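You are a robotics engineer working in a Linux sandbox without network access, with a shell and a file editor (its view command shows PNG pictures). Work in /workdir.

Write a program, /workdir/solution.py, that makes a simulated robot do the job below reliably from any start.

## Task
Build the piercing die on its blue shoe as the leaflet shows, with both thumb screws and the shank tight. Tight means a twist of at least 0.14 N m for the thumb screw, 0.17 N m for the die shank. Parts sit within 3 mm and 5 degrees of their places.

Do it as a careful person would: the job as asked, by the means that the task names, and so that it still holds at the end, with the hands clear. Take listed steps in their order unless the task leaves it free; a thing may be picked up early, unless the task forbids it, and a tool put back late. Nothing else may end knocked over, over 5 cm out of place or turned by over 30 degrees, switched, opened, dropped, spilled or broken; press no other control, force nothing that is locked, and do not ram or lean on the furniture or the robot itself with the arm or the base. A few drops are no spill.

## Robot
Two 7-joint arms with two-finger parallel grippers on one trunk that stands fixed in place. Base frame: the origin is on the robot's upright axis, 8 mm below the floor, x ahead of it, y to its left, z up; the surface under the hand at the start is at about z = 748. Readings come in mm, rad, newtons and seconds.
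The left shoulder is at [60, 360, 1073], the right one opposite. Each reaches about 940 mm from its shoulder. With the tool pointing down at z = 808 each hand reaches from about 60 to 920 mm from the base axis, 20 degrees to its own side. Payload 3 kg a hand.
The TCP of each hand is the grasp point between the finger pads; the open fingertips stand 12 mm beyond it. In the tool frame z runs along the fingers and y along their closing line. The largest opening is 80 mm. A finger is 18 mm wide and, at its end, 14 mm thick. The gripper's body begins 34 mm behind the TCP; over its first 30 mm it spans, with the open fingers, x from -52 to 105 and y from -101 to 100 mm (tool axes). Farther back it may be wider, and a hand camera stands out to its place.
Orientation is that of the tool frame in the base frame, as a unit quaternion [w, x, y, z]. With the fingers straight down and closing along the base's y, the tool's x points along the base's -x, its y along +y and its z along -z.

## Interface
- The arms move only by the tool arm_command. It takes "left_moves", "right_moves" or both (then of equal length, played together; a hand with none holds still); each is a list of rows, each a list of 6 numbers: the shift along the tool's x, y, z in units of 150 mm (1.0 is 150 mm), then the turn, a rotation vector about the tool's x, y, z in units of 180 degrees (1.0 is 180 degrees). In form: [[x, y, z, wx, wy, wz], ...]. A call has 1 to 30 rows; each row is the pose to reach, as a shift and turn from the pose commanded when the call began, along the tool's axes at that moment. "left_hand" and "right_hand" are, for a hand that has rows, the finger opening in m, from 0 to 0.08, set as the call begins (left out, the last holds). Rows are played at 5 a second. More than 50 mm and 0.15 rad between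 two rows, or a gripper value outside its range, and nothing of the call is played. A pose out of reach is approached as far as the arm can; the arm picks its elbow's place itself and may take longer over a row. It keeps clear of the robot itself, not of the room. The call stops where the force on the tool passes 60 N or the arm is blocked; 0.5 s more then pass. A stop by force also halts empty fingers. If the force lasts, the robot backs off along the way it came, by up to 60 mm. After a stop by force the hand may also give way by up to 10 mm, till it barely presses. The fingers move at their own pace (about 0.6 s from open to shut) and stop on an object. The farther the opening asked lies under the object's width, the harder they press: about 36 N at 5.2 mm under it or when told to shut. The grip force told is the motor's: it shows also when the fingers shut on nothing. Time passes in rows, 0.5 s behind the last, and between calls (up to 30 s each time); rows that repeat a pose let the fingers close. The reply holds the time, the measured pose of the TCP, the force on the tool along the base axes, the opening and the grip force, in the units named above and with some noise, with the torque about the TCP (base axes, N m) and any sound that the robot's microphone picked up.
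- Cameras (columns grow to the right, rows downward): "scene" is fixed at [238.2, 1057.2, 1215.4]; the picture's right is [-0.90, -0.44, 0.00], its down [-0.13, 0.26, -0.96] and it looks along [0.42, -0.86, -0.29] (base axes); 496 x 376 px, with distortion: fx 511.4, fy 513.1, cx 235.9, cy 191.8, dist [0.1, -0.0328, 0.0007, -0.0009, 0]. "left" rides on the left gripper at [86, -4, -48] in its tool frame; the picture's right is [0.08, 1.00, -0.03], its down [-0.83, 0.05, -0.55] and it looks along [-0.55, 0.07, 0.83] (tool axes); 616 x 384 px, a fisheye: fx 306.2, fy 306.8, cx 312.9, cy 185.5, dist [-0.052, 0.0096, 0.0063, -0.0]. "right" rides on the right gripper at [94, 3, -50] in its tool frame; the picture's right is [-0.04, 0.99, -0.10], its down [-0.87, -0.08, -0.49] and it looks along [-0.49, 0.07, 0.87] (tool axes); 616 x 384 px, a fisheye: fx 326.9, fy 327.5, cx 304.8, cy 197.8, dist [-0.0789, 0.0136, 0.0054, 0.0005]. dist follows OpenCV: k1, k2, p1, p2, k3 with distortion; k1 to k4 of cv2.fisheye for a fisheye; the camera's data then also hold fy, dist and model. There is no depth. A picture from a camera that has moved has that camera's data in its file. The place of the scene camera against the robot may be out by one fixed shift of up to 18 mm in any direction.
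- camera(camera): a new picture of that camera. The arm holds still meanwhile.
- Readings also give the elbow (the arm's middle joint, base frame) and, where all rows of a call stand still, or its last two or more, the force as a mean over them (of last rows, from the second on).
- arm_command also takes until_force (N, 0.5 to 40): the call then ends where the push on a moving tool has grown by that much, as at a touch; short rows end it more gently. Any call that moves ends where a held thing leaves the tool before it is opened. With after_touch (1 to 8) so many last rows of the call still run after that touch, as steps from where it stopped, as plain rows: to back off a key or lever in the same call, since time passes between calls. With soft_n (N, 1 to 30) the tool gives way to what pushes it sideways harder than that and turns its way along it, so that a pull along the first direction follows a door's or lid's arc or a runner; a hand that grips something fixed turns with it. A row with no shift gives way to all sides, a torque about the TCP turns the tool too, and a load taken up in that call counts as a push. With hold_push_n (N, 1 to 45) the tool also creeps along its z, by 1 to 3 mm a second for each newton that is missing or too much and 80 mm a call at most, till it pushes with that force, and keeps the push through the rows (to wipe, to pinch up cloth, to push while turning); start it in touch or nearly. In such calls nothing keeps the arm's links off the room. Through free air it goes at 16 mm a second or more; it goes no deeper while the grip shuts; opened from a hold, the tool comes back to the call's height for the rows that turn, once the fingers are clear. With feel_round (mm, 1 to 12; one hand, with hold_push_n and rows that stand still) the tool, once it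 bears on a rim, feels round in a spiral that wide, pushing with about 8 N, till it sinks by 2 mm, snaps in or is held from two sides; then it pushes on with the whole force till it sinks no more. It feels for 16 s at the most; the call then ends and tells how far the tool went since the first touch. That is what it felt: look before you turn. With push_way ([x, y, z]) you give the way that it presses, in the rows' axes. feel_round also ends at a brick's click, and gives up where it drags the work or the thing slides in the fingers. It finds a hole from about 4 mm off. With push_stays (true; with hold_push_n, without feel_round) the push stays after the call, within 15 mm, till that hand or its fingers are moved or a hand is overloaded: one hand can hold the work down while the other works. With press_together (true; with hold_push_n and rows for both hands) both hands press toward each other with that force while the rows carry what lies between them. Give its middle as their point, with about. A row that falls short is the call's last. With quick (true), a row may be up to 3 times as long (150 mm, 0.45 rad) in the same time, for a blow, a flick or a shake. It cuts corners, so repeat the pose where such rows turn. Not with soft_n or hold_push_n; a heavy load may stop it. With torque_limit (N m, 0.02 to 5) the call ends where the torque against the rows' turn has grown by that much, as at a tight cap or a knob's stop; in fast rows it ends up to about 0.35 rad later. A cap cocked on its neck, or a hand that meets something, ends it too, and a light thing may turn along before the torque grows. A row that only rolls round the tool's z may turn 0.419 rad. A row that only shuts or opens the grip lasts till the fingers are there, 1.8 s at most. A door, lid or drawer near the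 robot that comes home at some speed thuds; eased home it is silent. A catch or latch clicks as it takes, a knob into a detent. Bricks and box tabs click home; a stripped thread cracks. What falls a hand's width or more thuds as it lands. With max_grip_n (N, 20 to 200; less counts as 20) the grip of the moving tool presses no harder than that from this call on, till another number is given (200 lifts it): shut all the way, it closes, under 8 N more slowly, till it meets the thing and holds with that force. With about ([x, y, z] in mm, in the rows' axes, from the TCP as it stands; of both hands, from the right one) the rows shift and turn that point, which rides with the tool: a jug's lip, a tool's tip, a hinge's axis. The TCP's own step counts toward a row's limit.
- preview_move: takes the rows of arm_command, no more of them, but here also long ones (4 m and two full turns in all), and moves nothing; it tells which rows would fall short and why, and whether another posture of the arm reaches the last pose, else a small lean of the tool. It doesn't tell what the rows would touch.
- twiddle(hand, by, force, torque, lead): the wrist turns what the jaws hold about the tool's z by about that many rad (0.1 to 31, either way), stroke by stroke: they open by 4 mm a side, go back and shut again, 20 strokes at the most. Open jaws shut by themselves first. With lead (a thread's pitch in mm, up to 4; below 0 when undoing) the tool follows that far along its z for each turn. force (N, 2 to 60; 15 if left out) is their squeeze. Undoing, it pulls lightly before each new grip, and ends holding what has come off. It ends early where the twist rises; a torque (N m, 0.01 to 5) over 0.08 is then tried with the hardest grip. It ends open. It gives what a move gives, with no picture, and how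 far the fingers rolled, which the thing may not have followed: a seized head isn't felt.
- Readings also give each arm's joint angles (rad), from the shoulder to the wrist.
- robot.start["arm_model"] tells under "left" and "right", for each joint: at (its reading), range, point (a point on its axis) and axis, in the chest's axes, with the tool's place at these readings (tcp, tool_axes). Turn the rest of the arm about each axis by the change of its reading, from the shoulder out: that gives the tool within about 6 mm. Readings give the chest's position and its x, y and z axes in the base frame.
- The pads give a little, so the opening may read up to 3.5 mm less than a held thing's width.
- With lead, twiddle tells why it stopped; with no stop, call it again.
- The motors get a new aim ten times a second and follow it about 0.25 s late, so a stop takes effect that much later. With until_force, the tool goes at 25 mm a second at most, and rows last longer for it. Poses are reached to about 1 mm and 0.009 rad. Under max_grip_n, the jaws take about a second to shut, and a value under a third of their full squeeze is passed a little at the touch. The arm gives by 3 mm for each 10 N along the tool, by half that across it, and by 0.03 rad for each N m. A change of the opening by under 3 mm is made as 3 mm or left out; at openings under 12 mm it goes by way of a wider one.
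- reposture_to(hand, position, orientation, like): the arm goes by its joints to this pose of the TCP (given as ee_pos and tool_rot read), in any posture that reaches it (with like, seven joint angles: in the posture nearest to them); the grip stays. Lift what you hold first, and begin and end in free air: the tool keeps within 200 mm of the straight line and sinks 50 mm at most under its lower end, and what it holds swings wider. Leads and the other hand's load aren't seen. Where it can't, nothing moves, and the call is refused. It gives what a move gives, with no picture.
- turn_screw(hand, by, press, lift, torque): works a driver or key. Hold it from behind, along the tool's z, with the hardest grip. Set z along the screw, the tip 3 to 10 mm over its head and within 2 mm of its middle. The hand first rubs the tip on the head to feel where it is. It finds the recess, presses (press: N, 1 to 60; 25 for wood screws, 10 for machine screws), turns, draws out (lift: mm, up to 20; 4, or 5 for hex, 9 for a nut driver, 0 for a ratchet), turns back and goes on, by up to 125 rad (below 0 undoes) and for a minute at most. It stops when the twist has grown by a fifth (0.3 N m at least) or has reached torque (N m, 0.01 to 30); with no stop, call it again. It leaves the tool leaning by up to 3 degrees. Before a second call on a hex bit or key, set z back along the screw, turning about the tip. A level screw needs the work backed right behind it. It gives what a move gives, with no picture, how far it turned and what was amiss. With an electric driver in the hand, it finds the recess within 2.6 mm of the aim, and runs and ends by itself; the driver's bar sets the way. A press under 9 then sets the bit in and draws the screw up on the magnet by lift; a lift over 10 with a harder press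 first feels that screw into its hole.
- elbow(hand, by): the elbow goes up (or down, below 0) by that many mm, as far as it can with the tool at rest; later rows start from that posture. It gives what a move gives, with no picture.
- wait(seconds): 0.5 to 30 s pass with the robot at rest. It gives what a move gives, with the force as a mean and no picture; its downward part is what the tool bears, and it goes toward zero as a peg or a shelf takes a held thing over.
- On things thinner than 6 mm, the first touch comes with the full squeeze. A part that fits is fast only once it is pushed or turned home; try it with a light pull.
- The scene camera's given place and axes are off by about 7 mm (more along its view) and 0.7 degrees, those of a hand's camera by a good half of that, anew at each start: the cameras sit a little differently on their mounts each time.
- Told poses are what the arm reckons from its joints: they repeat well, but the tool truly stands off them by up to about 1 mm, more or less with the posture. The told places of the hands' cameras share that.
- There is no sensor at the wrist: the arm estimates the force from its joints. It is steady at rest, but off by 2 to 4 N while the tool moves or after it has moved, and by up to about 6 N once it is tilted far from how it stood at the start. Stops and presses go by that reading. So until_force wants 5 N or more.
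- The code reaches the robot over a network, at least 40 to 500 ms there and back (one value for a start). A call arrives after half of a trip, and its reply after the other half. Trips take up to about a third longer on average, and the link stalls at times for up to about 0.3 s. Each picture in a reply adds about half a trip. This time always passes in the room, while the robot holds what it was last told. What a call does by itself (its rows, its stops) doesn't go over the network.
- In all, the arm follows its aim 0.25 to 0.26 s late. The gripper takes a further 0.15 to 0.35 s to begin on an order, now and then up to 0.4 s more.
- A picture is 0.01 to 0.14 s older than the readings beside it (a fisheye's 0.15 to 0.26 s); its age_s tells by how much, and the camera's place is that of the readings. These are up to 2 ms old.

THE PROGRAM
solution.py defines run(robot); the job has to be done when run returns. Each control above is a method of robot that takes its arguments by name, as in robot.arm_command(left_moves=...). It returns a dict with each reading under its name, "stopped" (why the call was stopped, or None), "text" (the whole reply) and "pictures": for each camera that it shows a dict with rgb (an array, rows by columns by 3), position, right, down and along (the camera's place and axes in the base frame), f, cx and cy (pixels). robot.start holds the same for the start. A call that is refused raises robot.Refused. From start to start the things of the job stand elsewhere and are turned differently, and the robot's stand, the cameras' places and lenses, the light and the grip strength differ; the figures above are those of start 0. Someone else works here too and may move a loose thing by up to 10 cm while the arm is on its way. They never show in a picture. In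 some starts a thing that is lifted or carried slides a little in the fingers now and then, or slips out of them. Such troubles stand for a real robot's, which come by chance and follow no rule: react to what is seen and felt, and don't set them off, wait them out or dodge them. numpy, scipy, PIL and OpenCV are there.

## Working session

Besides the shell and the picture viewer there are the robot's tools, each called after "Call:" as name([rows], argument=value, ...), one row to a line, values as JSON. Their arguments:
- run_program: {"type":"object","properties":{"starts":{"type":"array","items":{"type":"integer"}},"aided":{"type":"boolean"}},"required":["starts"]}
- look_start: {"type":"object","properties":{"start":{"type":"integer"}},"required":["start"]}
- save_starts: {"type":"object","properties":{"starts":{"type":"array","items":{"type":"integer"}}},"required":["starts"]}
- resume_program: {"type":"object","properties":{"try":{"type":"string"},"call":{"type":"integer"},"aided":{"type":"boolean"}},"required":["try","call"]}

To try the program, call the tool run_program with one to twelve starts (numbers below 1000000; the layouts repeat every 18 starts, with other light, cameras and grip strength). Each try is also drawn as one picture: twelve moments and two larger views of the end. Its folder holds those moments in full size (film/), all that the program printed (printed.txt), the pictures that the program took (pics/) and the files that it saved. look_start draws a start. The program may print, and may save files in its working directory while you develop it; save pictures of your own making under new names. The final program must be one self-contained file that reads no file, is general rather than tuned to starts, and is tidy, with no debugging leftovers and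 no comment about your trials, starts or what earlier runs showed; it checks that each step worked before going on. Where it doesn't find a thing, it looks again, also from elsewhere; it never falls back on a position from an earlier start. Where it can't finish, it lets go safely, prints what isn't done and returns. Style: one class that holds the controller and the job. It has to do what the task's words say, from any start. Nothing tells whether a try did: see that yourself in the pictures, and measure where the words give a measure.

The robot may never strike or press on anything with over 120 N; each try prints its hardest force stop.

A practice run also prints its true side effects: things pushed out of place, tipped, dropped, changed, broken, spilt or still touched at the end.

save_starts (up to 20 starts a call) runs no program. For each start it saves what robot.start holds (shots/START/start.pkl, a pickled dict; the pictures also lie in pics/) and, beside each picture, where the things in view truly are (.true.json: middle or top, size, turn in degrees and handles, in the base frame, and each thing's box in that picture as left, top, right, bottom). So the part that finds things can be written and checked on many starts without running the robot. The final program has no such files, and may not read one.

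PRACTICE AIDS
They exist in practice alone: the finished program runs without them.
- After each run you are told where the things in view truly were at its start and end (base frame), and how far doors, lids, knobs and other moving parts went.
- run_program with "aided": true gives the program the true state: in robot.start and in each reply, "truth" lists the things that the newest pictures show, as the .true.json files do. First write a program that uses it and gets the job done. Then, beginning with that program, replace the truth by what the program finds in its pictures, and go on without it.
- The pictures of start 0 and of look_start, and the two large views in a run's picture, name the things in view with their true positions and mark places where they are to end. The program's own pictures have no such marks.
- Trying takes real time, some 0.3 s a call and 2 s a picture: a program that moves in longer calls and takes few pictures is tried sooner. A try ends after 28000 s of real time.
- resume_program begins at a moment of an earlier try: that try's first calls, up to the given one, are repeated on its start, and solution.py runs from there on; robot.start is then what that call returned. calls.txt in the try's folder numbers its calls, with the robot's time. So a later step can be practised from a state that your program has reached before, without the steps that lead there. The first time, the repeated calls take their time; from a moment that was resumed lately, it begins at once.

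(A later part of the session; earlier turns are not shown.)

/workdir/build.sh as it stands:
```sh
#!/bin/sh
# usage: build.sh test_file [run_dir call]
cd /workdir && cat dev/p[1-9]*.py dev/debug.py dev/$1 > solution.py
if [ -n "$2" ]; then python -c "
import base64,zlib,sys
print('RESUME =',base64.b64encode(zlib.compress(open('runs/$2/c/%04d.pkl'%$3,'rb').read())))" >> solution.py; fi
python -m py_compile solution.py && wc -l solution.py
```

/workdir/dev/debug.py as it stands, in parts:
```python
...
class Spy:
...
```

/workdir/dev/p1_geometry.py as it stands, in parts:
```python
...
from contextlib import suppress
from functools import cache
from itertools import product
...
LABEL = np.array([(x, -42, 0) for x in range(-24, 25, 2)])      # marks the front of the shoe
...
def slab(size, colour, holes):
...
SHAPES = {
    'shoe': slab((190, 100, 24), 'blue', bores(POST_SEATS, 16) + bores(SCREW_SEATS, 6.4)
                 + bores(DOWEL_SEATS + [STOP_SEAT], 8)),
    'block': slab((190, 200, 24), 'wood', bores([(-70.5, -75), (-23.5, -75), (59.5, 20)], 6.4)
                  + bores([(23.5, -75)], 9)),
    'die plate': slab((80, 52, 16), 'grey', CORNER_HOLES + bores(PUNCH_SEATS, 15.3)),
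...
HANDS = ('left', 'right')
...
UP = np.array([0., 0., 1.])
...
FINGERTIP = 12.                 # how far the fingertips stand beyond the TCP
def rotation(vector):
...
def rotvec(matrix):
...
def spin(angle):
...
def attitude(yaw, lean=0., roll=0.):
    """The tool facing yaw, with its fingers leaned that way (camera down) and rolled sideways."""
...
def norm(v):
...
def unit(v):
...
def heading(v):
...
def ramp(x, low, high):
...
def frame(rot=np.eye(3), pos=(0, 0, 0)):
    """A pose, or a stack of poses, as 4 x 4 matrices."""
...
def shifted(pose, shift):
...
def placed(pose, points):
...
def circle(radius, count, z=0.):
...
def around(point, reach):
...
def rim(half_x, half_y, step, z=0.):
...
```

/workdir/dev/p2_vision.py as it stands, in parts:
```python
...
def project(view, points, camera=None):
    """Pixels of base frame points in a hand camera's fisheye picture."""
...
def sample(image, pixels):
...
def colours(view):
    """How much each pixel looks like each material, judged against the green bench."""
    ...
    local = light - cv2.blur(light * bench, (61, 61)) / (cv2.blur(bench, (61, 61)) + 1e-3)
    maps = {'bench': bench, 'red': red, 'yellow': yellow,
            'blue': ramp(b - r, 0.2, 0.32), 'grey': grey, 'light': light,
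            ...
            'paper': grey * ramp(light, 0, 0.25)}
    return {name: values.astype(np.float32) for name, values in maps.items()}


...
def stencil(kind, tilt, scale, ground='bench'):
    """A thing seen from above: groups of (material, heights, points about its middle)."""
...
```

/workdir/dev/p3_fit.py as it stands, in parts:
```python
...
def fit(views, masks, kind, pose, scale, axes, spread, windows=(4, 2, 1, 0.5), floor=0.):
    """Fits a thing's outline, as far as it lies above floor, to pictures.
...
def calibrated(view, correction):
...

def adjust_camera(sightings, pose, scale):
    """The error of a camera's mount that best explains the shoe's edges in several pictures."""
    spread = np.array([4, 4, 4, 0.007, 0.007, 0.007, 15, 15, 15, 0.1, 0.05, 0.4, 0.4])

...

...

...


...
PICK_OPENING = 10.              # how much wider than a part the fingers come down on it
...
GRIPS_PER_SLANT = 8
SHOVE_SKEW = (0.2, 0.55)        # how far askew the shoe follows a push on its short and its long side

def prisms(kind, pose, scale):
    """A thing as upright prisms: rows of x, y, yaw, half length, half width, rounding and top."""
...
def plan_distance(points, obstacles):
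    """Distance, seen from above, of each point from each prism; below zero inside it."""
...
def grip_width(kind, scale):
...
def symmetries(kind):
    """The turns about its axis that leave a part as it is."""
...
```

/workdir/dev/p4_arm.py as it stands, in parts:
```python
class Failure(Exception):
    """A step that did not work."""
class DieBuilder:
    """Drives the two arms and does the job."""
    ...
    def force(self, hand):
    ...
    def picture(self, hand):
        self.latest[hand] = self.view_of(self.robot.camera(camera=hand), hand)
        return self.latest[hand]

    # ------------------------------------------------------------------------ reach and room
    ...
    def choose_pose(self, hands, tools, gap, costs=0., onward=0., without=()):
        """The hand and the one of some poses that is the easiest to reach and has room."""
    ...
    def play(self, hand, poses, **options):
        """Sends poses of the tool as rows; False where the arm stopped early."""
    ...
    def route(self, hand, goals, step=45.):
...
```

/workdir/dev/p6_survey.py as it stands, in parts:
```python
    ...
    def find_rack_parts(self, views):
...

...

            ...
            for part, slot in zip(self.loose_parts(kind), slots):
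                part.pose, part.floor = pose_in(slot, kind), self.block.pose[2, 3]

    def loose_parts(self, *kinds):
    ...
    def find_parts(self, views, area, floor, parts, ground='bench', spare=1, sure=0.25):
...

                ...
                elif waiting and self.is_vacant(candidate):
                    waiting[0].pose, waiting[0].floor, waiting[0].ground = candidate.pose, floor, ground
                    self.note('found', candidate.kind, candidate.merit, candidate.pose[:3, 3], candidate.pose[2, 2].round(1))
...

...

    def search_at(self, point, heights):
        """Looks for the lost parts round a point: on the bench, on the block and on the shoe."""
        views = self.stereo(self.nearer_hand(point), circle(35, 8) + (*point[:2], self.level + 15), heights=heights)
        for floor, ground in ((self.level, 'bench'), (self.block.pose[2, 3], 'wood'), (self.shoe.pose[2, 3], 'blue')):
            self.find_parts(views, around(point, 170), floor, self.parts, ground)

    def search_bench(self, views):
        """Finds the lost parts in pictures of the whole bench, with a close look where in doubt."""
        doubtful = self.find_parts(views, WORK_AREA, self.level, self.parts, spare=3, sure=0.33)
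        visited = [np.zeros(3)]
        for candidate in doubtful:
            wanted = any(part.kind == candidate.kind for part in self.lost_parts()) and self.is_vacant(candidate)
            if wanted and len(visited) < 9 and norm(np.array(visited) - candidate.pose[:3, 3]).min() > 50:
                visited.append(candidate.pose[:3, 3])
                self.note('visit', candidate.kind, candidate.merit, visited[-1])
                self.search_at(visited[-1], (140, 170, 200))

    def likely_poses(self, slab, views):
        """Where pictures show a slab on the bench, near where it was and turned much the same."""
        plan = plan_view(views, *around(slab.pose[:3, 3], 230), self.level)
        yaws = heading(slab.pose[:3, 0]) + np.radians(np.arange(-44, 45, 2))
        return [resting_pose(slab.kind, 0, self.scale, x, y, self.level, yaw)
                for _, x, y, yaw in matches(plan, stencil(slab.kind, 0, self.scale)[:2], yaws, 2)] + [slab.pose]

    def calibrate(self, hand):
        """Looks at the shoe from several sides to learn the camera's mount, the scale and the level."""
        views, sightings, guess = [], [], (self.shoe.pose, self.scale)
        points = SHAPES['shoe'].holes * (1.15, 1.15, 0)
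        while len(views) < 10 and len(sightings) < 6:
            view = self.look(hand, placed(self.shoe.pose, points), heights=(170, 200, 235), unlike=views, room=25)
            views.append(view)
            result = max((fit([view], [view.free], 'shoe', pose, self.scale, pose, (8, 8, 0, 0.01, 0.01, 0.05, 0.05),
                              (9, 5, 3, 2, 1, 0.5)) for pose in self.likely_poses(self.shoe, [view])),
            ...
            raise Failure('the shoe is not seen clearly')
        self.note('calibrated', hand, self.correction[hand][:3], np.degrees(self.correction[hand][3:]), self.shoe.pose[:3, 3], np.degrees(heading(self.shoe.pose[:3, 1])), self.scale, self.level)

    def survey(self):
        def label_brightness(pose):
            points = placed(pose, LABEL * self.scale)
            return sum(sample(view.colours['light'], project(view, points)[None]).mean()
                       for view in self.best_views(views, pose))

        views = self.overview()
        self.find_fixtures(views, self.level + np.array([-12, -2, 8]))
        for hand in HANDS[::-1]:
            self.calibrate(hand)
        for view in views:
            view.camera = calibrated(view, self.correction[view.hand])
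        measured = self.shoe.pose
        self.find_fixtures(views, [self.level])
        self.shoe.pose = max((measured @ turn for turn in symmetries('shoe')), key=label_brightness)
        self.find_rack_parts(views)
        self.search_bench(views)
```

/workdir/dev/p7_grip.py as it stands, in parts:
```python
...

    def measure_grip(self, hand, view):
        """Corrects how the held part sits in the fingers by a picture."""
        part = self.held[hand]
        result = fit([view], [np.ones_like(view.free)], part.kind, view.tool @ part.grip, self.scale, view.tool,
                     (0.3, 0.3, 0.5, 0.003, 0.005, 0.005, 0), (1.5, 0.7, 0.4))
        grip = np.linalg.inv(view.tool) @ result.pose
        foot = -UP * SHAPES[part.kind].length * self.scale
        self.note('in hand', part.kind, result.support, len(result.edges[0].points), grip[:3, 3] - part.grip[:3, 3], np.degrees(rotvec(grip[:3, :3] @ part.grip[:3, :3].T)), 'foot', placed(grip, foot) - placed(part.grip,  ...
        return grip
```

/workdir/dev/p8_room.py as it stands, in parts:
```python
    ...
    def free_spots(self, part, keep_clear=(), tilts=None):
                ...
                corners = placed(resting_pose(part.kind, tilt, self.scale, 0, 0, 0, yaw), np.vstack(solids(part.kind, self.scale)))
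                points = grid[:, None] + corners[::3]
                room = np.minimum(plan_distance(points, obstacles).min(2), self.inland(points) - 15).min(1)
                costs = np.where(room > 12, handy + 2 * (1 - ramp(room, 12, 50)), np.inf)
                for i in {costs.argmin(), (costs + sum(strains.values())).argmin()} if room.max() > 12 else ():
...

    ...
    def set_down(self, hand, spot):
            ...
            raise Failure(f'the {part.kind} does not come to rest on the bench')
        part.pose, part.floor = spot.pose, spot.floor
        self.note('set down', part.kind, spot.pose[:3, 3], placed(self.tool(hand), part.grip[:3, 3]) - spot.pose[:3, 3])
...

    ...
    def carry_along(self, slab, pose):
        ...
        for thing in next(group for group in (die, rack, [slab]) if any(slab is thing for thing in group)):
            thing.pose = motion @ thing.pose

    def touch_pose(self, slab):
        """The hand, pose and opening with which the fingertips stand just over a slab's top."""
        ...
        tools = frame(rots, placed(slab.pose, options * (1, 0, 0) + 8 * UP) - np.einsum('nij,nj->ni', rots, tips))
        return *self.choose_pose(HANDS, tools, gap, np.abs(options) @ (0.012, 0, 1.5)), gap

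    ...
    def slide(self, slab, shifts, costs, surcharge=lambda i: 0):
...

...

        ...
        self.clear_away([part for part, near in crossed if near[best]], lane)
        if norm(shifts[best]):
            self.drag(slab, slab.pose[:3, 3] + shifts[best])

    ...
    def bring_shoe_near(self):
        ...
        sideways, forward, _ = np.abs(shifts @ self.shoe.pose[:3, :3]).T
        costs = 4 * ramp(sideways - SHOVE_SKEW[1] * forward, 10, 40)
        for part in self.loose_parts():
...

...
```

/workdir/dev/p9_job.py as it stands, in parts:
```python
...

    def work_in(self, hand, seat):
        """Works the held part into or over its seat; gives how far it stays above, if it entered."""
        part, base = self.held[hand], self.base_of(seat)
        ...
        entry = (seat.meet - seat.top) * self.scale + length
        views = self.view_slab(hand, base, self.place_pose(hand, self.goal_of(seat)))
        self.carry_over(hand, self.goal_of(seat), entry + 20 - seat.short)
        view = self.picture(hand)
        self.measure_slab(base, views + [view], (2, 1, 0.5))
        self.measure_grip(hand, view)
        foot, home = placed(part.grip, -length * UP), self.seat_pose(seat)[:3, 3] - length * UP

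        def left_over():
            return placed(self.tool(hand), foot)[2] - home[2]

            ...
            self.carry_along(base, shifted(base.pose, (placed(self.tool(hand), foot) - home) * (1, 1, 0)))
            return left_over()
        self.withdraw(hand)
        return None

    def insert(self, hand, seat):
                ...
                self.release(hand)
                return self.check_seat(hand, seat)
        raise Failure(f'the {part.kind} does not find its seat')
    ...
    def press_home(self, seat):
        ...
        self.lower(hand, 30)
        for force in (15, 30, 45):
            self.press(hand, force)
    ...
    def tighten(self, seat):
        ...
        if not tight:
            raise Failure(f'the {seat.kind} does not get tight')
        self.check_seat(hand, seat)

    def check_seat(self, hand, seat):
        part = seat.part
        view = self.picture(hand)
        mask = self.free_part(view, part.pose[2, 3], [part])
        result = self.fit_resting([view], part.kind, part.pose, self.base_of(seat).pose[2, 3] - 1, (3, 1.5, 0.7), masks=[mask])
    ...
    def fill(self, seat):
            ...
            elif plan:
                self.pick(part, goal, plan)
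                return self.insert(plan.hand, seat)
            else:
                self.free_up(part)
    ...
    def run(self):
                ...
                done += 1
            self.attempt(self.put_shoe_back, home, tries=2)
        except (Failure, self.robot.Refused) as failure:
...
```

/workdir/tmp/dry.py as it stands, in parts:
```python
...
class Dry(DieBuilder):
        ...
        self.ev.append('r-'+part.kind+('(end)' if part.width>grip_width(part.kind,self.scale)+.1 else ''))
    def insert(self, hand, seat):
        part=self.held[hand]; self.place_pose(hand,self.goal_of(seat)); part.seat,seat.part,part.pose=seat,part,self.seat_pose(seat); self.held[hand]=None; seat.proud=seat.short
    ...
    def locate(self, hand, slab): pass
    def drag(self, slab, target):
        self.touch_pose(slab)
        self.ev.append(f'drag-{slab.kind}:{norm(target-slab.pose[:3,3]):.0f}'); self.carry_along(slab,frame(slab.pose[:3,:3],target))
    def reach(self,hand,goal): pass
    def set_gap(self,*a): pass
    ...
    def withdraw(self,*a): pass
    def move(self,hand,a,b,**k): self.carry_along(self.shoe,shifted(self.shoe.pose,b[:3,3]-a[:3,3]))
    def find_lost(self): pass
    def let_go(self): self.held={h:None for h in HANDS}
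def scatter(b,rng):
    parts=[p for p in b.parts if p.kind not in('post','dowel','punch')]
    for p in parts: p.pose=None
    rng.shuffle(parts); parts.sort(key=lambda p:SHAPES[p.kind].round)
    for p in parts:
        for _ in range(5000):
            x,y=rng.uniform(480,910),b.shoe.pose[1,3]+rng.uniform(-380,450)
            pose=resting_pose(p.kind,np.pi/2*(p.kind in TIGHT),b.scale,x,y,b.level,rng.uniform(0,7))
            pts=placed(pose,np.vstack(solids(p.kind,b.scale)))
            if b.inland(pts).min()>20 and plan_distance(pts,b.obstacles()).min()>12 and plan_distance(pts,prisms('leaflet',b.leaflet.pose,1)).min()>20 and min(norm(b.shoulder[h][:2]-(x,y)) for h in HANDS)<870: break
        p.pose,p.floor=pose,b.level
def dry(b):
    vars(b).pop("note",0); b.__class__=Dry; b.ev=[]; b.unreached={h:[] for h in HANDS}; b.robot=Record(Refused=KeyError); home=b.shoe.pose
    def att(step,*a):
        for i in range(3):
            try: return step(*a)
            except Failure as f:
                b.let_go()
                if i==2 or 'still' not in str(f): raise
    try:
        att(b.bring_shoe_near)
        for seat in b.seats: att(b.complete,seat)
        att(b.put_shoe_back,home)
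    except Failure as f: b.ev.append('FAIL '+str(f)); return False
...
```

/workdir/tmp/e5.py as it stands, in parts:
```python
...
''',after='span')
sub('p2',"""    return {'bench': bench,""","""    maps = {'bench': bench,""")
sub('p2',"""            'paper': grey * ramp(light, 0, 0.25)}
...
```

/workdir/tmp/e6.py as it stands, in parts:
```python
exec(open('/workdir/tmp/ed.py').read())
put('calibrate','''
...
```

```bash
cd /workdir; cat > tmp/ins.py <<'EOF'
import sys,re,collections
st=collections.defaultdict(list)
for d in sys.argv[1:]:
    cur=None
    for l in open(d+'/log.txt'):
        m=re.search(r'\[(\d+) .*\] touch (.*) left (\S+) of (\S+)',l)
        if m: cur=[d[-3:]+':'+m[1],'.' if float(m[3])<float(m[4])-3 else '']; st[m[2]].append(cur)
        elif cur and '] wrung' in l: cur[1]+='w'
        elif cur and '] felt' in l: cur[1]+='F'
        elif cur and '] pressed' in l: cur[1]+='p'
for k,v in st.items(): print(k,dict(collections.Counter(b for a,b in v if 'F' not in b)),*[a+b for a,b in v if 'F' in b])
EOF
python tmp/ins.py runs/020_*; grep -h " tw " runs/020_start1{95,82}/log.txt | sed 's/ r[0-9]*\]/]/; s/  */ /g; s/np.float64//g; s/the twist at the wrist//; s/to the torque asked for//; s/.force.: [0-9]*, .torque.: //' | cut -c1-165 | head -14; cat runs/020_*/log.txt | grep "SEATED" | awk '{k=$5; v=($6=="plate"||$6=="pin")?$7:$6; a[k]=a[k]" "substr(v,2,3)} END{for(k in a) print k,a[k]}'
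```

```text
dowel {'.': 1, '.w': 3, 'wwppp': 2, 'ww': 4, 'w': 2}
die plate {'.': 4, 'w': 1} 186:250wFw
button {'.wp': 1, '.wpp': 1, 'wpp': 4, '.p': 1, 'wp': 1, 'wwppp': 1} 182:225wFp 182:265wFwFw 187:333wFpp 194:291wFp
stop pin {'.': 6}
stripper {'.': 6}
screw {'www': 1, '.': 8} 193:679wFwFw
post {'.': 6}
spring {'.': 6}
punch plate {'.': 3}
punch {'.p': 6}
top plate {'.': 3}
shank {'.': 2} 195:916wF
[448 t750] tw {'by': 31, 0.1} [-1.15 -0.52 2.66] None 17.802 7 [('strip', [710.0, 52.0], (-15.7), 151.0)]
[451 t813] tw {'by': 31, 0.1} [-1.05 -0.62 2.76] None 15.708 6 [('strip', [710.0, 52.0], (-15.7), 151.0)]
[454 t837] tw {'by': 31, 0.1} [-0.95 -0.42 4.56]  rose  1.117 3 [('strip', [710.0, 52.0], (-15.7), 151.0)]
[457 t852] tw {'by': 0.5, 0.22} [-0.75 -0.52 4.46] None 0.506 2 [('strip', [710.0, 52.0], (-15.7), 151.0)]
[460 t866] tw {'by': 31, 0.1} [-0.85 -0.72 5.86]  rose  0.035 2 [('strip', [710.0, 52.0], (-15.7), 151.0)]
[463 t882] tw {'by': 0.5, 0.22} [-1.15 -0.72 4.66] None 0.506 2 [('strip', [710.0, 52.0], (-15.7), 151.0)]
[466 t895] tw {'by': 31, 0.1} [-1.35 -0.62 4.56]  rose  0.000 2 [('strip', [710.0, 52.0], (-15.7), 151.0)]
[469 t902] tw {'by': 0.5, 0.22} [-1.35 -0.52 4.56] None 0.506 1 [('strip', [710.0, 52.0], (-15.7), 151.0)]
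[472 t925] tw {'by': 31, 0.1} [-1.05 -0.92 6.06]  rose  0.035 2 [('strip', [710.0, 52.0], (-15.7), 151.0)]
[475 t941] tw {'by': 0.5, 0.22} [-1.35 -0.72 5.96] None 0.506 2 [('strip', [710.0, 52.0], (-15.7), 151.0)]
[478 t954] tw {'by': 31, 0.1} [-1.55 -1.02 4.46]  rose  0.035 2 [('strip', [710.0, 52.0], (-15.7), 151.0)]
[481 t970] tw {'by': 0.5, 0.22} [-2.15 -1.12 5.96] None 0.506 2 [('strip', [710.0, 52.0], (-15.7), 151.0)]
[484 t984] tw {'by': 31, 0.1} [-2.55 -0.92 6.06]  rose  0.279 2 [('strip', [710.0, 52.0], (-15.7), 151.0)]
[487 t1000] tw {'by': 0.5, 0.22} [-2.05 -0.22 6.16]  rose  0.262 2 [('strip', [710.0, 52.0], (-15.7), 151.0)]
shank  .27 .83 .36 .78 .44 .82
dowel  .96 .91 .80 .80 .98 .89 .84 .92 .96 .94 .91 .87
punch  .99 .00 .00 .96 .00 .00 .99 .00 .00
die  .00 .99 .96 .00 .00 .00
stripper  .85 .87 .92 .84 .89 .88
top  .75 .80 .92
spring  .72 .83 .79 .81 .79 .53
post  .87 .77 .79 .81 .91 .94
screw  .43 .93 .32 .85 .28 .87 .34 .83 .23 .93 .41 .37 .84 .36 .84 .24 .81 .25 .87
button  .83 .55 .50 .54 .74 .54 .53 .83 .55 .61 .42 .48
stop  .81 .79 .90 .81 .79 .91
```

```bash
cd /workdir; cat > tmp/e7.py <<'EOF'
exec(open('/workdir/tmp/ed.py').read())
# --- calibration by touch
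sub('p3',"def adjust_camera(sightings, pose, scale):","def adjust_camera(sightings, pose, scale, rise=15.):")
sub('p3',"0.007, 15, 15, 15, 0.1,","0.007, 15, 15, rise, 0.1,")
sub('p3',"spread = np.array([4, 4, 4,","spread = np.array([4, 4, 6,")
sub('p6',"""        self.note('calibrated', hand,""","""        self.sightings[hand] = sightings
        self.note('calibrated', hand,""")
sub('p6',"        self.sightings[hand] = sightings\n","")
put('feel_level','''
    def feel_level(self, hand, sightings):
        """Touches the shoe, which tells its height better than pictures do, and calibrates to that."""
        _, tool, gap = self.touch_pose(self.shoe, [hand])
        self.reach(hand, shifted(tool, 12 * UP))
        self.set_gap(hand, gap)
        touched = self.lower(hand, 30)
        self.press(hand, 8, [self.aim[hand]] * 4)
        error = self.fingertip_height(self.tool(hand), gap) - self.shoe.pose[2, 3]
        self.withdraw(hand)
        self.note('felt level', hand, error, tool[:3, 2], self.level + error)
        if touched and abs(error) < 7:
            felt = shifted(self.shoe.pose, error * UP)
            self.correction[hand], self.shoe.pose, self.scale = adjust_camera(sightings, felt, self.scale, 0.05)
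            self.level = self.shoe.pose[2, 3] - SHAPES['shoe'].length * self.scale
        self.note('calibrated', hand, self.correction[hand][:3], np.degrees(self.correction[hand][3:]), self.shoe.pose[:3, 3], self.scale, self.level, [round(t['foot_top_z'][0], 1) for t in self.robot.truth or [] if 'plate' in t['name']])
''',after='calibrate')
s=open('/workdir/dev/p6_survey.py').read()
s=s.replace("self.scale, self.level)\n\n    def feel_level","self.scale, self.level)\n        return sightings\n\n    def feel_level")
open('/workdir/dev/p6_survey.py','w').write(s)
put('survey','''
    def survey(self):
        """Finds the fixtures, calibrates the cameras on the shoe and finds the parts."""
        def label_brightness(pose):
            points = placed(pose, LABEL * self.scale)
            return sum(sample(view.colours['light'], project(view, points)[None]).mean()
                       for view in self.best_views(views, pose))

        def review():
            for view in views:
                view.camera = calibrated(view, self.correction[view.hand])
            measured = self.shoe.pose
            self.find_fixtures(views, [self.level])
            self.shoe.pose = measured
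            self.find_rack_parts(views)

        views = self.overview()
        self.find_fixtures(views, self.level + np.array([-12, -2, 8]))
        sightings = {hand: self.calibrate(hand) for hand in HANDS[::-1]}
        review()
        for hand in HANDS:
            with suppress(Failure):
                self.feel_level(hand, sightings.pop(hand))
        review()
        self.shoe.pose = max((self.shoe.pose @ turn for turn in symmetries('shoe')), key=label_brightness)
        self.search_bench(views)
''')
# --- sliding
sub('p8',"def touch_pose(self, slab):","def touch_pose(self, slab, hands=HANDS):")
sub('p8',"self.choose_pose(HANDS, tools, gap, np.abs(options)","self.choose_pose(hands, tools, gap, np.abs(options)")
put('drag','''
    def rub(self, slab, way):
        """Draws a slab along way, in its own axes, with the fingertips pressed on its top."""
        step = slab.pose[:3, :3] @ unit(way) * min(norm(way) + 5, 90)
        hand, tool, gap = self.touch_pose(slab)
        self.note('rub', hand, tool[:3, 3], tool[:3, 2], step)
        self.reach(hand, shifted(tool, 12 * UP))
        self.set_gap(hand, gap)
        self.lower(hand, 25)
        rows = [self.aim[hand]] * 5 + self.route(hand, [shifted(self.aim[hand], step)], 4)
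        self.press(hand, 33 if slab is self.shoe else 24, rows)
        self.withdraw(hand)
        return hand, step

    def drag(self, slab, target, tolerance, rubbing):
        """Slides a slab to a target pose: by its top while that holds, else by pushing its sides."""
        hand, expected = self.nearer_hand(slab.pose[:3, 3]), 0
        for _ in range(14):
            before = slab.pose[:3, 3]
            self.locate(hand, slab)
            rubbing = rubbing and norm(slab.pose[:3, 3] - before) >= 0.5 * expected
            left = np.linalg.inv(slab.pose) @ target
            way, turn = left[:3, 3] * (1, 1, 0), heading(left[:3, 0])
            needed = np.abs(way[:2]) > (8 + SHOVE_SKEW * abs(way[1]), 8)
            ways = [partial(self.shove, slab, axis, way, turn) for axis in np.flatnonzero(needed)]
            ways.insert(0 if rubbing else 2, partial(self.rub, slab, way))
            for push in ways if norm(way) > tolerance else ():
                with suppress(Failure):
                    hand, step = push()
                    expected = norm(step)
                    break
            else:
                break
        self.note('SLID', slab.kind, way, np.degrees(turn))
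        if norm(way) > tolerance + 20:
            raise Failure(f'the {slab.kind} does not slide to its place')
''')
put('shove','')
put('shove','''
    def shove(self, slab, axis, way, turn):
        """Pushes a slab on one of its sides, about along way in its own axes, and turns it a little."""
        half = SHAPES[slab.kind].size[:2] * self.scale / 2
        normal = np.sign(way[axis]) * np.eye(3)[axis]
        askew = np.clip(way * (normal == 0) / abs(way[axis]), -SHOVE_SKEW, SHOVE_SKEW)
        ahead, step = (slab.pose[:3, :3] @ v for v in (normal, min(abs(way[axis]) + 2, 70) * (normal + askew)))
        fixtures = [row for thing in (self.block, self.leaflet) for row in prisms(thing.kind, thing.pose, self.scale)]
        if plan_distance(placed(slab.pose, rim(*half, 10)) + step, fixtures).min() < 6:
            raise Failure(f'the way of the {slab.kind} is barred')
        leans = np.radians(np.arange(-55, 46, 2.5))
        edge = placed(slab.pose, -(half[axis] + 2) * normal)
        contacts = edge - 7 * UP + 7 * np.outer(np.tan(np.minimum(leans, 0)), ahead)
        tools = frame(np.array([attitude(heading(ahead), lean) for lean in leans]), contacts) @ frame(pos=(9, 0, -FINGERTIP))
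        tools, gap = np.vstack([tools, tools @ frame(spin(np.pi))]), np.clip(2 * half[1 - axis] - 42, 0, 80)
        hand, tool = self.choose_pose(HANDS, tools, gap, np.tile(np.abs(leans), 2), step, [slab])
        self.note('shove', hand, axis, way, tool[:3, 3], tool[:3, 2], tool[:3, 0])
        self.reach(hand, shifted(tool, 35 * UP - 5 * ahead))
        self.set_gap(hand, gap)
        if not self.lower(hand, 35):
            end = frame(spin(np.clip(turn, -norm(step) / 400, norm(step) / 400)), edge + step) @ shifted(tool, -edge)
            self.move(hand, shifted(tool, 2 * ahead), shifted(end, 2 * ahead), step=4, until_force=40)
            self.note('shoved', self.force(hand))
            self.shift(hand, -10 * ahead)
        self.withdraw(hand)
        return hand, step
''',after='rub')
put('put_shoe_back','')
sub('p9',"self.attempt(self.put_shoe_back, home, tries=2)","self.attempt(self.drag, self.shoe, home, 22, False, tries=2)")
sub('p8',"self.drag(slab, slab.pose[:3, 3] + shifts[best])","self.drag(slab, shifted(slab.pose, shifts[best]), 12, True)")
sub('p8',"        if norm(shifts[best]):","        if norm(shifts[best]) > 12:")
sub('p3',"SHOVE_SKEW = (0.2, 0.55)        # how far askew the shoe follows a push on its short and its long side","SHOVE_SKEW = 0.25               # how far askew a slab follows a push on its side")
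sub('p8',"4 * ramp(sideways - SHOVE_SKEW[1] * forward, 10, 40)","4 * ramp(sideways - SHOVE_SKEW * forward, 15, 45)")
sub('p1',"from functools import cache","from functools import cache, partial")
# --- rack slots, hiding places, moved slabs
sub('p6',"part.pose, part.floor = pose_in(slot, kind), self.block.pose[2, 3]","part.pose, part.floor = pose_in(slot, kind), self.block.pose[2, 3]\n                part.slot = np.linalg.inv(self.block.pose) @ part.pose")
sub('p8',"part.pose, part.floor = spot.pose, spot.floor","part.pose, part.floor, part.ground = spot.pose, spot.floor, 'bench'")
put('search_at','''
    def search_at(self, point, heights):
        """Looks for the lost parts round a point: on the bench and on top of the slabs."""
        views = self.stereo(self.nearer_hand(point), circle(35, 8) + (*point[:2], self.level + 15), heights=heights)
        self.find_parts(views, around(point, 170), self.level, self.parts)
        for thing in self.things:
            is_slab = thing.kind in SHAPES and not SHAPES[thing.kind].round and thing.pose is not None
            if is_slab and self.lost_parts() and norm(thing.pose[:2, 3] - point[:2]) < 200:
                area = around(thing.pose[:3, 3], norm(SHAPES[thing.kind].size) / 2 + 30)
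                self.find_parts(views, area, thing.pose[2, 3], self.parts, SHAPES[thing.kind].colour)

    def search_slot(self, part):
        """Looks whether a part has stayed in the block."""
        hand = self.nearer_hand(self.block.pose[:3, 3])
        part.pose, part.floor = self.block.pose @ part.slot, self.block.pose[2, 3]
        with suppress(Failure):
            self.locate(hand, self.block)
        with suppress(Failure):
            self.inspect(hand, part)

    def hiding_places(self):
        """Points close behind the block and the shoe."""
        return [thing.pose[:3, 3] + reach * spin(yaw)[:, 0] for yaw in (0, 1, -1)
                for thing, reach in ((self.block, 135), (self.shoe, 100))]

    def notice_moves(self, view):
        """Marks the loose slabs in whose place a picture shows the bare bench."""
        for part in self.loose_parts():
            if part.pose is not None and not SHAPES[part.kind].round and part is not self.held[view.hand]:
                pixels = project(view, placed(part.pose, stencil(part.kind, 0, self.scale)[0][2]))[None]
                part.missed |= (sample(view.free, pixels) * sample(view.colours['bench'], pixels)).mean() > 0.5
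''')
sub('p4',"""hand), hand)
        return self.latest""","""hand), hand)
        self.notice_moves(self.latest[hand])
        return self.latest""")
put('find_lost','''
    def find_lost(self):
        """Searches for the parts whose place is not known: where they were last, then everywhere."""
        for part in self.loose_parts():
            if part.missed and part.pose is not None:
                self.note('MISSED', part.kind)
                part.last, part.pose = part.pose[:3, 3], None
        for part in self.lost_parts():
            if part.slot is not None and norm(placed(self.block.pose, part.slot[:3, 3])[:2] - part.last[:2]) < 25:
                self.search_slot(part)
            if part.pose is None and part.last is not None:
                with suppress(Failure):
                    self.search_at(part.last, (170, 200, 240))
        for aside in (70, -70, 0):
            if self.lost_parts():
                self.search_bench(self.overview(aside))
            for point in self.hiding_places() if aside > 0 else ():
                with suppress(Failure):
                    if self.lost_parts():
                        self.search_at(point, (140, 170, 200))
        if self.lost_parts():
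            raise Failure(f'the {self.lost_parts()[0].kind} is not found')
''')
sub('p6',"waiting[0].pose, waiting[0].floor, waiting[0].ground = candidate.pose, floor, ground","vars(waiting[0]).update(pose=candidate.pose, floor=floor, ground=ground, missed=False)")
sub('p8',"""            thing.pose = motion @ thing.pose
""","""            thing.pose, thing.missed = motion @ thing.pose, False
""")
# --- in-hand measurement
put('measure_grip','''
    def measure_grip(self, hand, view):
        """Corrects how the held part sits in the fingers where a picture shows that it has slid."""
        part = self.held[hand]

        def fitted(down, turn, freedom):
            pose = shifted(view.tool @ frame(rotation([0, turn, 0])) @ part.grip, -down * UP)
            spread = np.array([2 * freedom, 0.4, 2 * freedom, 0.003, 0.06 * freedom, 0.005, 0])
            return fit([view], [np.ones_like(view.free)], part.kind, pose, self.scale, view.tool, spread, (1.5, 0.7, 0.4))

        expected = fitted(0, 0, 0.15)
        slid = max((fitted(down, turn, 1) for down, turn in product((0, 3, 6, -3), (0, 0.1, -0.1, 0.2, -0.2))),
                   key=lambda result: result.support)
        self.note('in hand', part.kind, expected.support, slid.support, (np.linalg.inv(view.tool) @ slid.pose)[:3, 3] - part.grip[:3, 3], np.degrees(rotvec(view.tool[:3, :3].T @ slid.pose[:3, :3] @ part.grip[:3, :3].T))[1])
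        if slid.support > max(expected.support + 0.3, 0.6):
            part.grip = np.linalg.inv(view.tool) @ slid.pose
''')
# --- looking before picking, seat check
sub('p9',"def work_in(self, hand, seat):","def work_in(self, hand, seat, views):")
sub('p9',"""        views = self.view_slab(hand, base, self.place_pose(hand, self.goal_of(seat)))
        self.carry_over(hand, self.goal_of(seat), entry + 20 - seat.short)
        view = self.picture(hand)
        self.measure_slab(base, views + [view], (2, 1, 0.5))
        self.measure_grip(hand, view)
""","""        self.carry_over(hand, self.goal_of(seat), entry + 20 - seat.short)
        view, grip = self.picture(hand), part.grip
        self.measure_slab(base, views + [view], (2, 1, 0.5))
        self.measure_grip(hand, view)
        if part.grip is not grip:
            self.carry_over(hand, self.goal_of(seat), entry + 20 - seat.short)
""")
put('insert','''
    def insert(self, hand, seat, views):
        part = self.held[hand]
        if not self.work_in(hand, seat, views):
            views = self.view_slab(hand, self.base_of(seat), self.aim[hand])
            if not self.work_in(hand, seat, views):
                raise Failure(f'the {part.kind} does not find its seat')
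        part.seat, seat.part, part.pose = seat, part, self.seat_pose(seat)
        self.release(hand)
        self.check_seat(hand, seat)
''')
sub('p9',"""            return left_over()
        self.withdraw(hand)
        return None
""","""            seat.proud = left_over()
            return True
        self.withdraw(hand)
        return False
""")
sub('p9',"""into or over its seat; gives how far it stays above, if it entered.""","""into or over its seat; False where it does not enter.""")
sub('p9',"""                self.pick(part, goal, plan)
                return self.insert(plan.hand, seat)
""","""                views = self.view_slab(plan.hand, self.base_of(seat), plan.place)
                self.pick(part, goal, plan)
                return self.insert(plan.hand, seat, views)
""")
put('check_seat','''
    def seen_proud(self, seat, views):
        """How high pictures show a part over its seat, and how well they show it there."""
        part, floor = seat.part, self.base_of(seat).pose[2, 3]
        masks = [self.free_part(view, part.pose[2, 3], [part]) for view in views]
        poses = [shifted(part.pose, height * UP) for height in range(0, seat.short + 10, 3)]
        result = max((fit(views, masks, part.kind, pose, self.scale, pose, (0.7, 0.7, 1.5, 0, 0, 0.01, 0), (2, 1, 0.6), floor - 1)
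                      for pose in poses), key=lambda result: result.support)
        return result.pose[2, 3] - part.pose[2, 3], result.support

    def check_seat(self, hand, seat):
        """Looks whether a part stands in its seat, and how high; it is taken for lost where it does not."""
        part = seat.part
        proud, support = self.seen_proud(seat, [self.picture(hand)])
        if support < 0.65:
            proud, support = self.seen_proud(seat, self.stereo(hand, self.landmarks(part)))
        self.note('SEATED', part.kind, support, proud, seat.proud, [round(t['foot_top_z'][1] - part.pose[2, 3], 1) for t in self.robot.truth or [] if norm(np.array(t['centre'][:2]) - part.pose[:2, 3]) < 4 and part.kind in t['name']])
        if support < 0.45:
            part.last, part.pose, part.seat, seat.part = part.pose[:3, 3], None, None, None
            raise Failure(f'the {part.kind} is not in its seat')
        seat.proud = max(seat.proud, proud)
''')
sub('p9',"""            raise Failure(f'the {seat.kind} does not get tight')
        self.check_seat(hand, seat)
""","""            raise Failure(f'the {seat.kind} does not get tight')
        seat.proud = 0
        self.view_slab(hand, self.base_of(seat), tool)
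        self.check_seat(hand, seat)
        if seat.proud > 2.5:
            raise Failure(f'the {seat.kind} is tight but stands {seat.proud:.0f} mm proud')
""")
sub('p9',"for force in (15, 30, 45):","for force in (15, 30, 42):")
# --- memory
sub('p8',"""                points = grid[:, None] + corners[::3]
                room = np.minimum(plan_distance(points, obstacles).min(2), self.inland(points) - 15).min(1)
""","""                room = np.min([np.minimum(plan_distance(grid + corner, obstacles).min(1), self.inland(grid + corner) - 15)
                               for corner in corners[::3]], 0)
""")
sub('p2',"{name: values.astype(np.float32) for name, values in maps.items()}","maps")
sub('p2',"    maps = {'bench': bench,","    return {'bench': bench,")
sub('p2',"    return maps\n","")
EOF
python tmp/e7.py; cat > dev/t_tw.py <<'EOF'
def run(robot):
    b = DieBuilder(Spy(robot))
    try:
        b.run()
    except Exception:
        b.note(traceback.format_exc())
    import resource; b.note('MEM', resource.getrusage(0).ru_maxrss // 1000)
LAST = 8
def _tighten(self, seat):
    part, gap = seat.part, grip_width(seat.kind, self.scale) + PICK_OPENING
    hand, tool = self.upright_pose(part.pose[:3, 3] + 5 * UP, gap)
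    self.view_slab(hand, self.base_of(seat), tool)
    def go(h):
        self.reach(hand, frame(tool[:3, :3], part.pose[:3, 3] + 35 * UP))
        self.set_gap(hand, gap)
        self.settle(hand, np.zeros(3), part.pose[:3, 3] + h * UP)
    def up(name):
        self.withdraw(hand); self.note('X', name, self.spy_on(hand, seat))
    def M():
        return np.mean([self.robot.wait(seconds=0.5)[hand + '_moment'][2] for _ in range(6)])
    go(5)
    for _ in range(4):
        if self.turn_head(hand, seat, by=31, force=20, torque=0.1): break
    up('rundown')
    for h, step, lim in ((5, 0.03, 0.22), (5, 0.03, 0.35), (1, 0.03, 0.35), (1, 0.1, 0.45)):
        go(h); self.set_gap(hand, 0); m0 = M(); q = self.reading[hand + '_joint angles'][6]
        self.play(hand, [self.aim[hand] @ frame(spin(a)) for a in np.arange(step, 0.5, step)], torque_limit=lim)
        r = self.reading
        self.note('X roll', h, step, lim, r['stopped'], r[hand + '_joint angles'][6] - q, r[hand + '_gripper_force'], r[hand + '_moment'][2] - m0, M() - m0)
        self.set_gap(hand, gap); up('after')
    go(5); self.turn_head(hand, seat, by=1.5, force=60, torque=0.3); up('twiddle')
DieBuilder.tighten = _tighten
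EOF
./build.sh t_tw.py; sed -i 's/def insert(self, hand, seat):/def view_slab(self,hand,slab,like): self.stereo(hand,placed(slab.pose, SHAPES[slab.kind].holes * (1.1, 1.1, 0)),like,(110, 140, 175, 210, 250))\n    def insert(self, hand, seat, views):/; s/att(b.put_shoe_back,home)/att(b.drag,b.shoe,home,22,False)/' tmp/dry.py; python - <<'EOF'
exec(open('/workdir/tmp/ed.py').read())
sub('/workdir/tmp/dry.py',"""    def drag(self, slab, target):
        self.touch_pose(slab)
        self.ev.append(f'drag-{slab.kind}:{norm(target-slab.pose[:3,3]):.0f}'); self.carry_along(slab,frame(slab.pose[:3,:3],target))
""","""    def rub(self,slab,way):
        hand,step=DieBuilder.rub(self,slab,way); self.carry_along(slab,shifted(slab.pose,step*.93)); self.ev.append('rub-'+slab.kind); return hand,step
    def shove(self,slab,axis,*a):
        hand,step=DieBuilder.shove(self,slab,axis,*a); self.carry_along(slab,shifted(slab.pose,step)); self.ev.append(f's{axis}'); return hand,step
    def press(self,*a): pass
""")
sub('/workdir/tmp/dry.py',"def move(self,hand,a,b,**k): self.carry_along(self.shoe,shifted(self.shoe.pose,b[:3,3]-a[:3,3]))","def move(self,*a,**k): pass")
EOF
OMP_NUM_THREADS=1 python tmp/dry.py 3
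```

```text
1955 solution.py
3 51 r-spring r-spring r-button r-die plate r-screw(end) rub-shoe s0 s1 s1 r-screw(end) s0 s1 s1 s1
```

```bash
cd /workdir; ls; ls dev; wc -l dev/*.py solution.py; cat dev/t_tw.py; cat build.sh; ps aux | grep python | head
```

```text
__pycache__
build.sh
dev
lg
lgr
pics
runs
shots
solution.py
start0
tmp
base.py
ctl.py
debug.py
lib.py
p1_geometry.py
p2_vision.py
p3_fit.py
p4_arm.py
p5_look.py
p6_survey.py
p7_grip.py
p8_room.py
p9_job.py
sheet.py
t_close.py
t_job.py
t_survey.py
t_tw.py
    32 dev/base.py
    38 dev/ctl.py
    56 dev/debug.py
    92 dev/lib.py
   184 dev/p1_geometry.py
   213 dev/p2_vision.py
   261 dev/p3_fit.py
   298 dev/p4_arm.py
    69 dev/p5_look.py
   235 dev/p6_survey.py
   142 dev/p7_grip.py
   225 dev/p8_room.py
   240 dev/p9_job.py
    18 dev/sheet.py
    31 dev/t_close.py
     7 dev/t_job.py
    17 dev/t_survey.py
    32 dev/t_tw.py
  1955 solution.py
  4145 total
def run(robot):
    b = DieBuilder(Spy(robot))
    try:
        b.run()
    except Exception:
        b.note(traceback.format_exc())
    import resource; b.note('MEM', resource.getrusage(0).ru_maxrss // 1000)
LAST = 8
def _tighten(self, seat):
    part, gap = seat.part, grip_width(seat.kind, self.scale) + PICK_OPENING
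    hand, tool = self.upright_pose(part.pose[:3, 3] + 5 * UP, gap)
    self.view_slab(hand, self.base_of(seat), tool)
    def go(h):
        self.reach(hand, frame(tool[:3, :3], part.pose[:3, 3] + 35 * UP))
        self.set_gap(hand, gap)
        self.settle(hand, np.zeros(3), part.pose[:3, 3] + h * UP)
    def up(name):
        self.withdraw(hand); self.note('X', name, self.spy_on(hand, seat))
    def M():
        return np.mean([self.robot.wait(seconds=0.5)[hand + '_moment'][2] for _ in range(6)])
    go(5)
    for _ in range(4):
        if self.turn_head(hand, seat, by=31, force=20, torque=0.1): break
    up('rundown')
    for h, step, lim in ((5, 0.03, 0.22), (5, 0.03, 0.35), (1, 0.03, 0.35), (1, 0.1, 0.45)):
        go(h); self.set_gap(hand, 0); m0 = M(); q = self.reading[hand + '_joint angles'][6]
        self.play(hand, [self.aim[hand] @ frame(spin(a)) for a in np.arange(step, 0.5, step)], torque_limit=lim)
        r = self.reading
        self.note('X roll', h, step, lim, r['stopped'], r[hand + '_joint angles'][6] - q, r[hand + '_gripper_force'], r[hand + '_moment'][2] - m0, M() - m0)
        self.set_gap(hand, gap); up('after')
    go(5); self.turn_head(hand, seat, by=1.5, force=60, torque=0.3); up('twiddle')
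DieBuilder.tighten = _tighten
#!/bin/sh
# usage: build.sh test_file [run_dir call]
cd /workdir && cat dev/p[1-9]*.py dev/debug.py dev/$1 > solution.py
if [ -n "$2" ]; then python -c "
import base64,zlib,sys
print('RESUME =',base64.b64encode(zlib.compress(open('runs/$2/c/%04d.pkl'%$3,'rb').read())))" >> solution.py; fi
python -m py_compile solution.py && wc -l solution.py
agent     5452  0.0  0.0   4320  2668 ?        S    03:33   0:00 grep python
```

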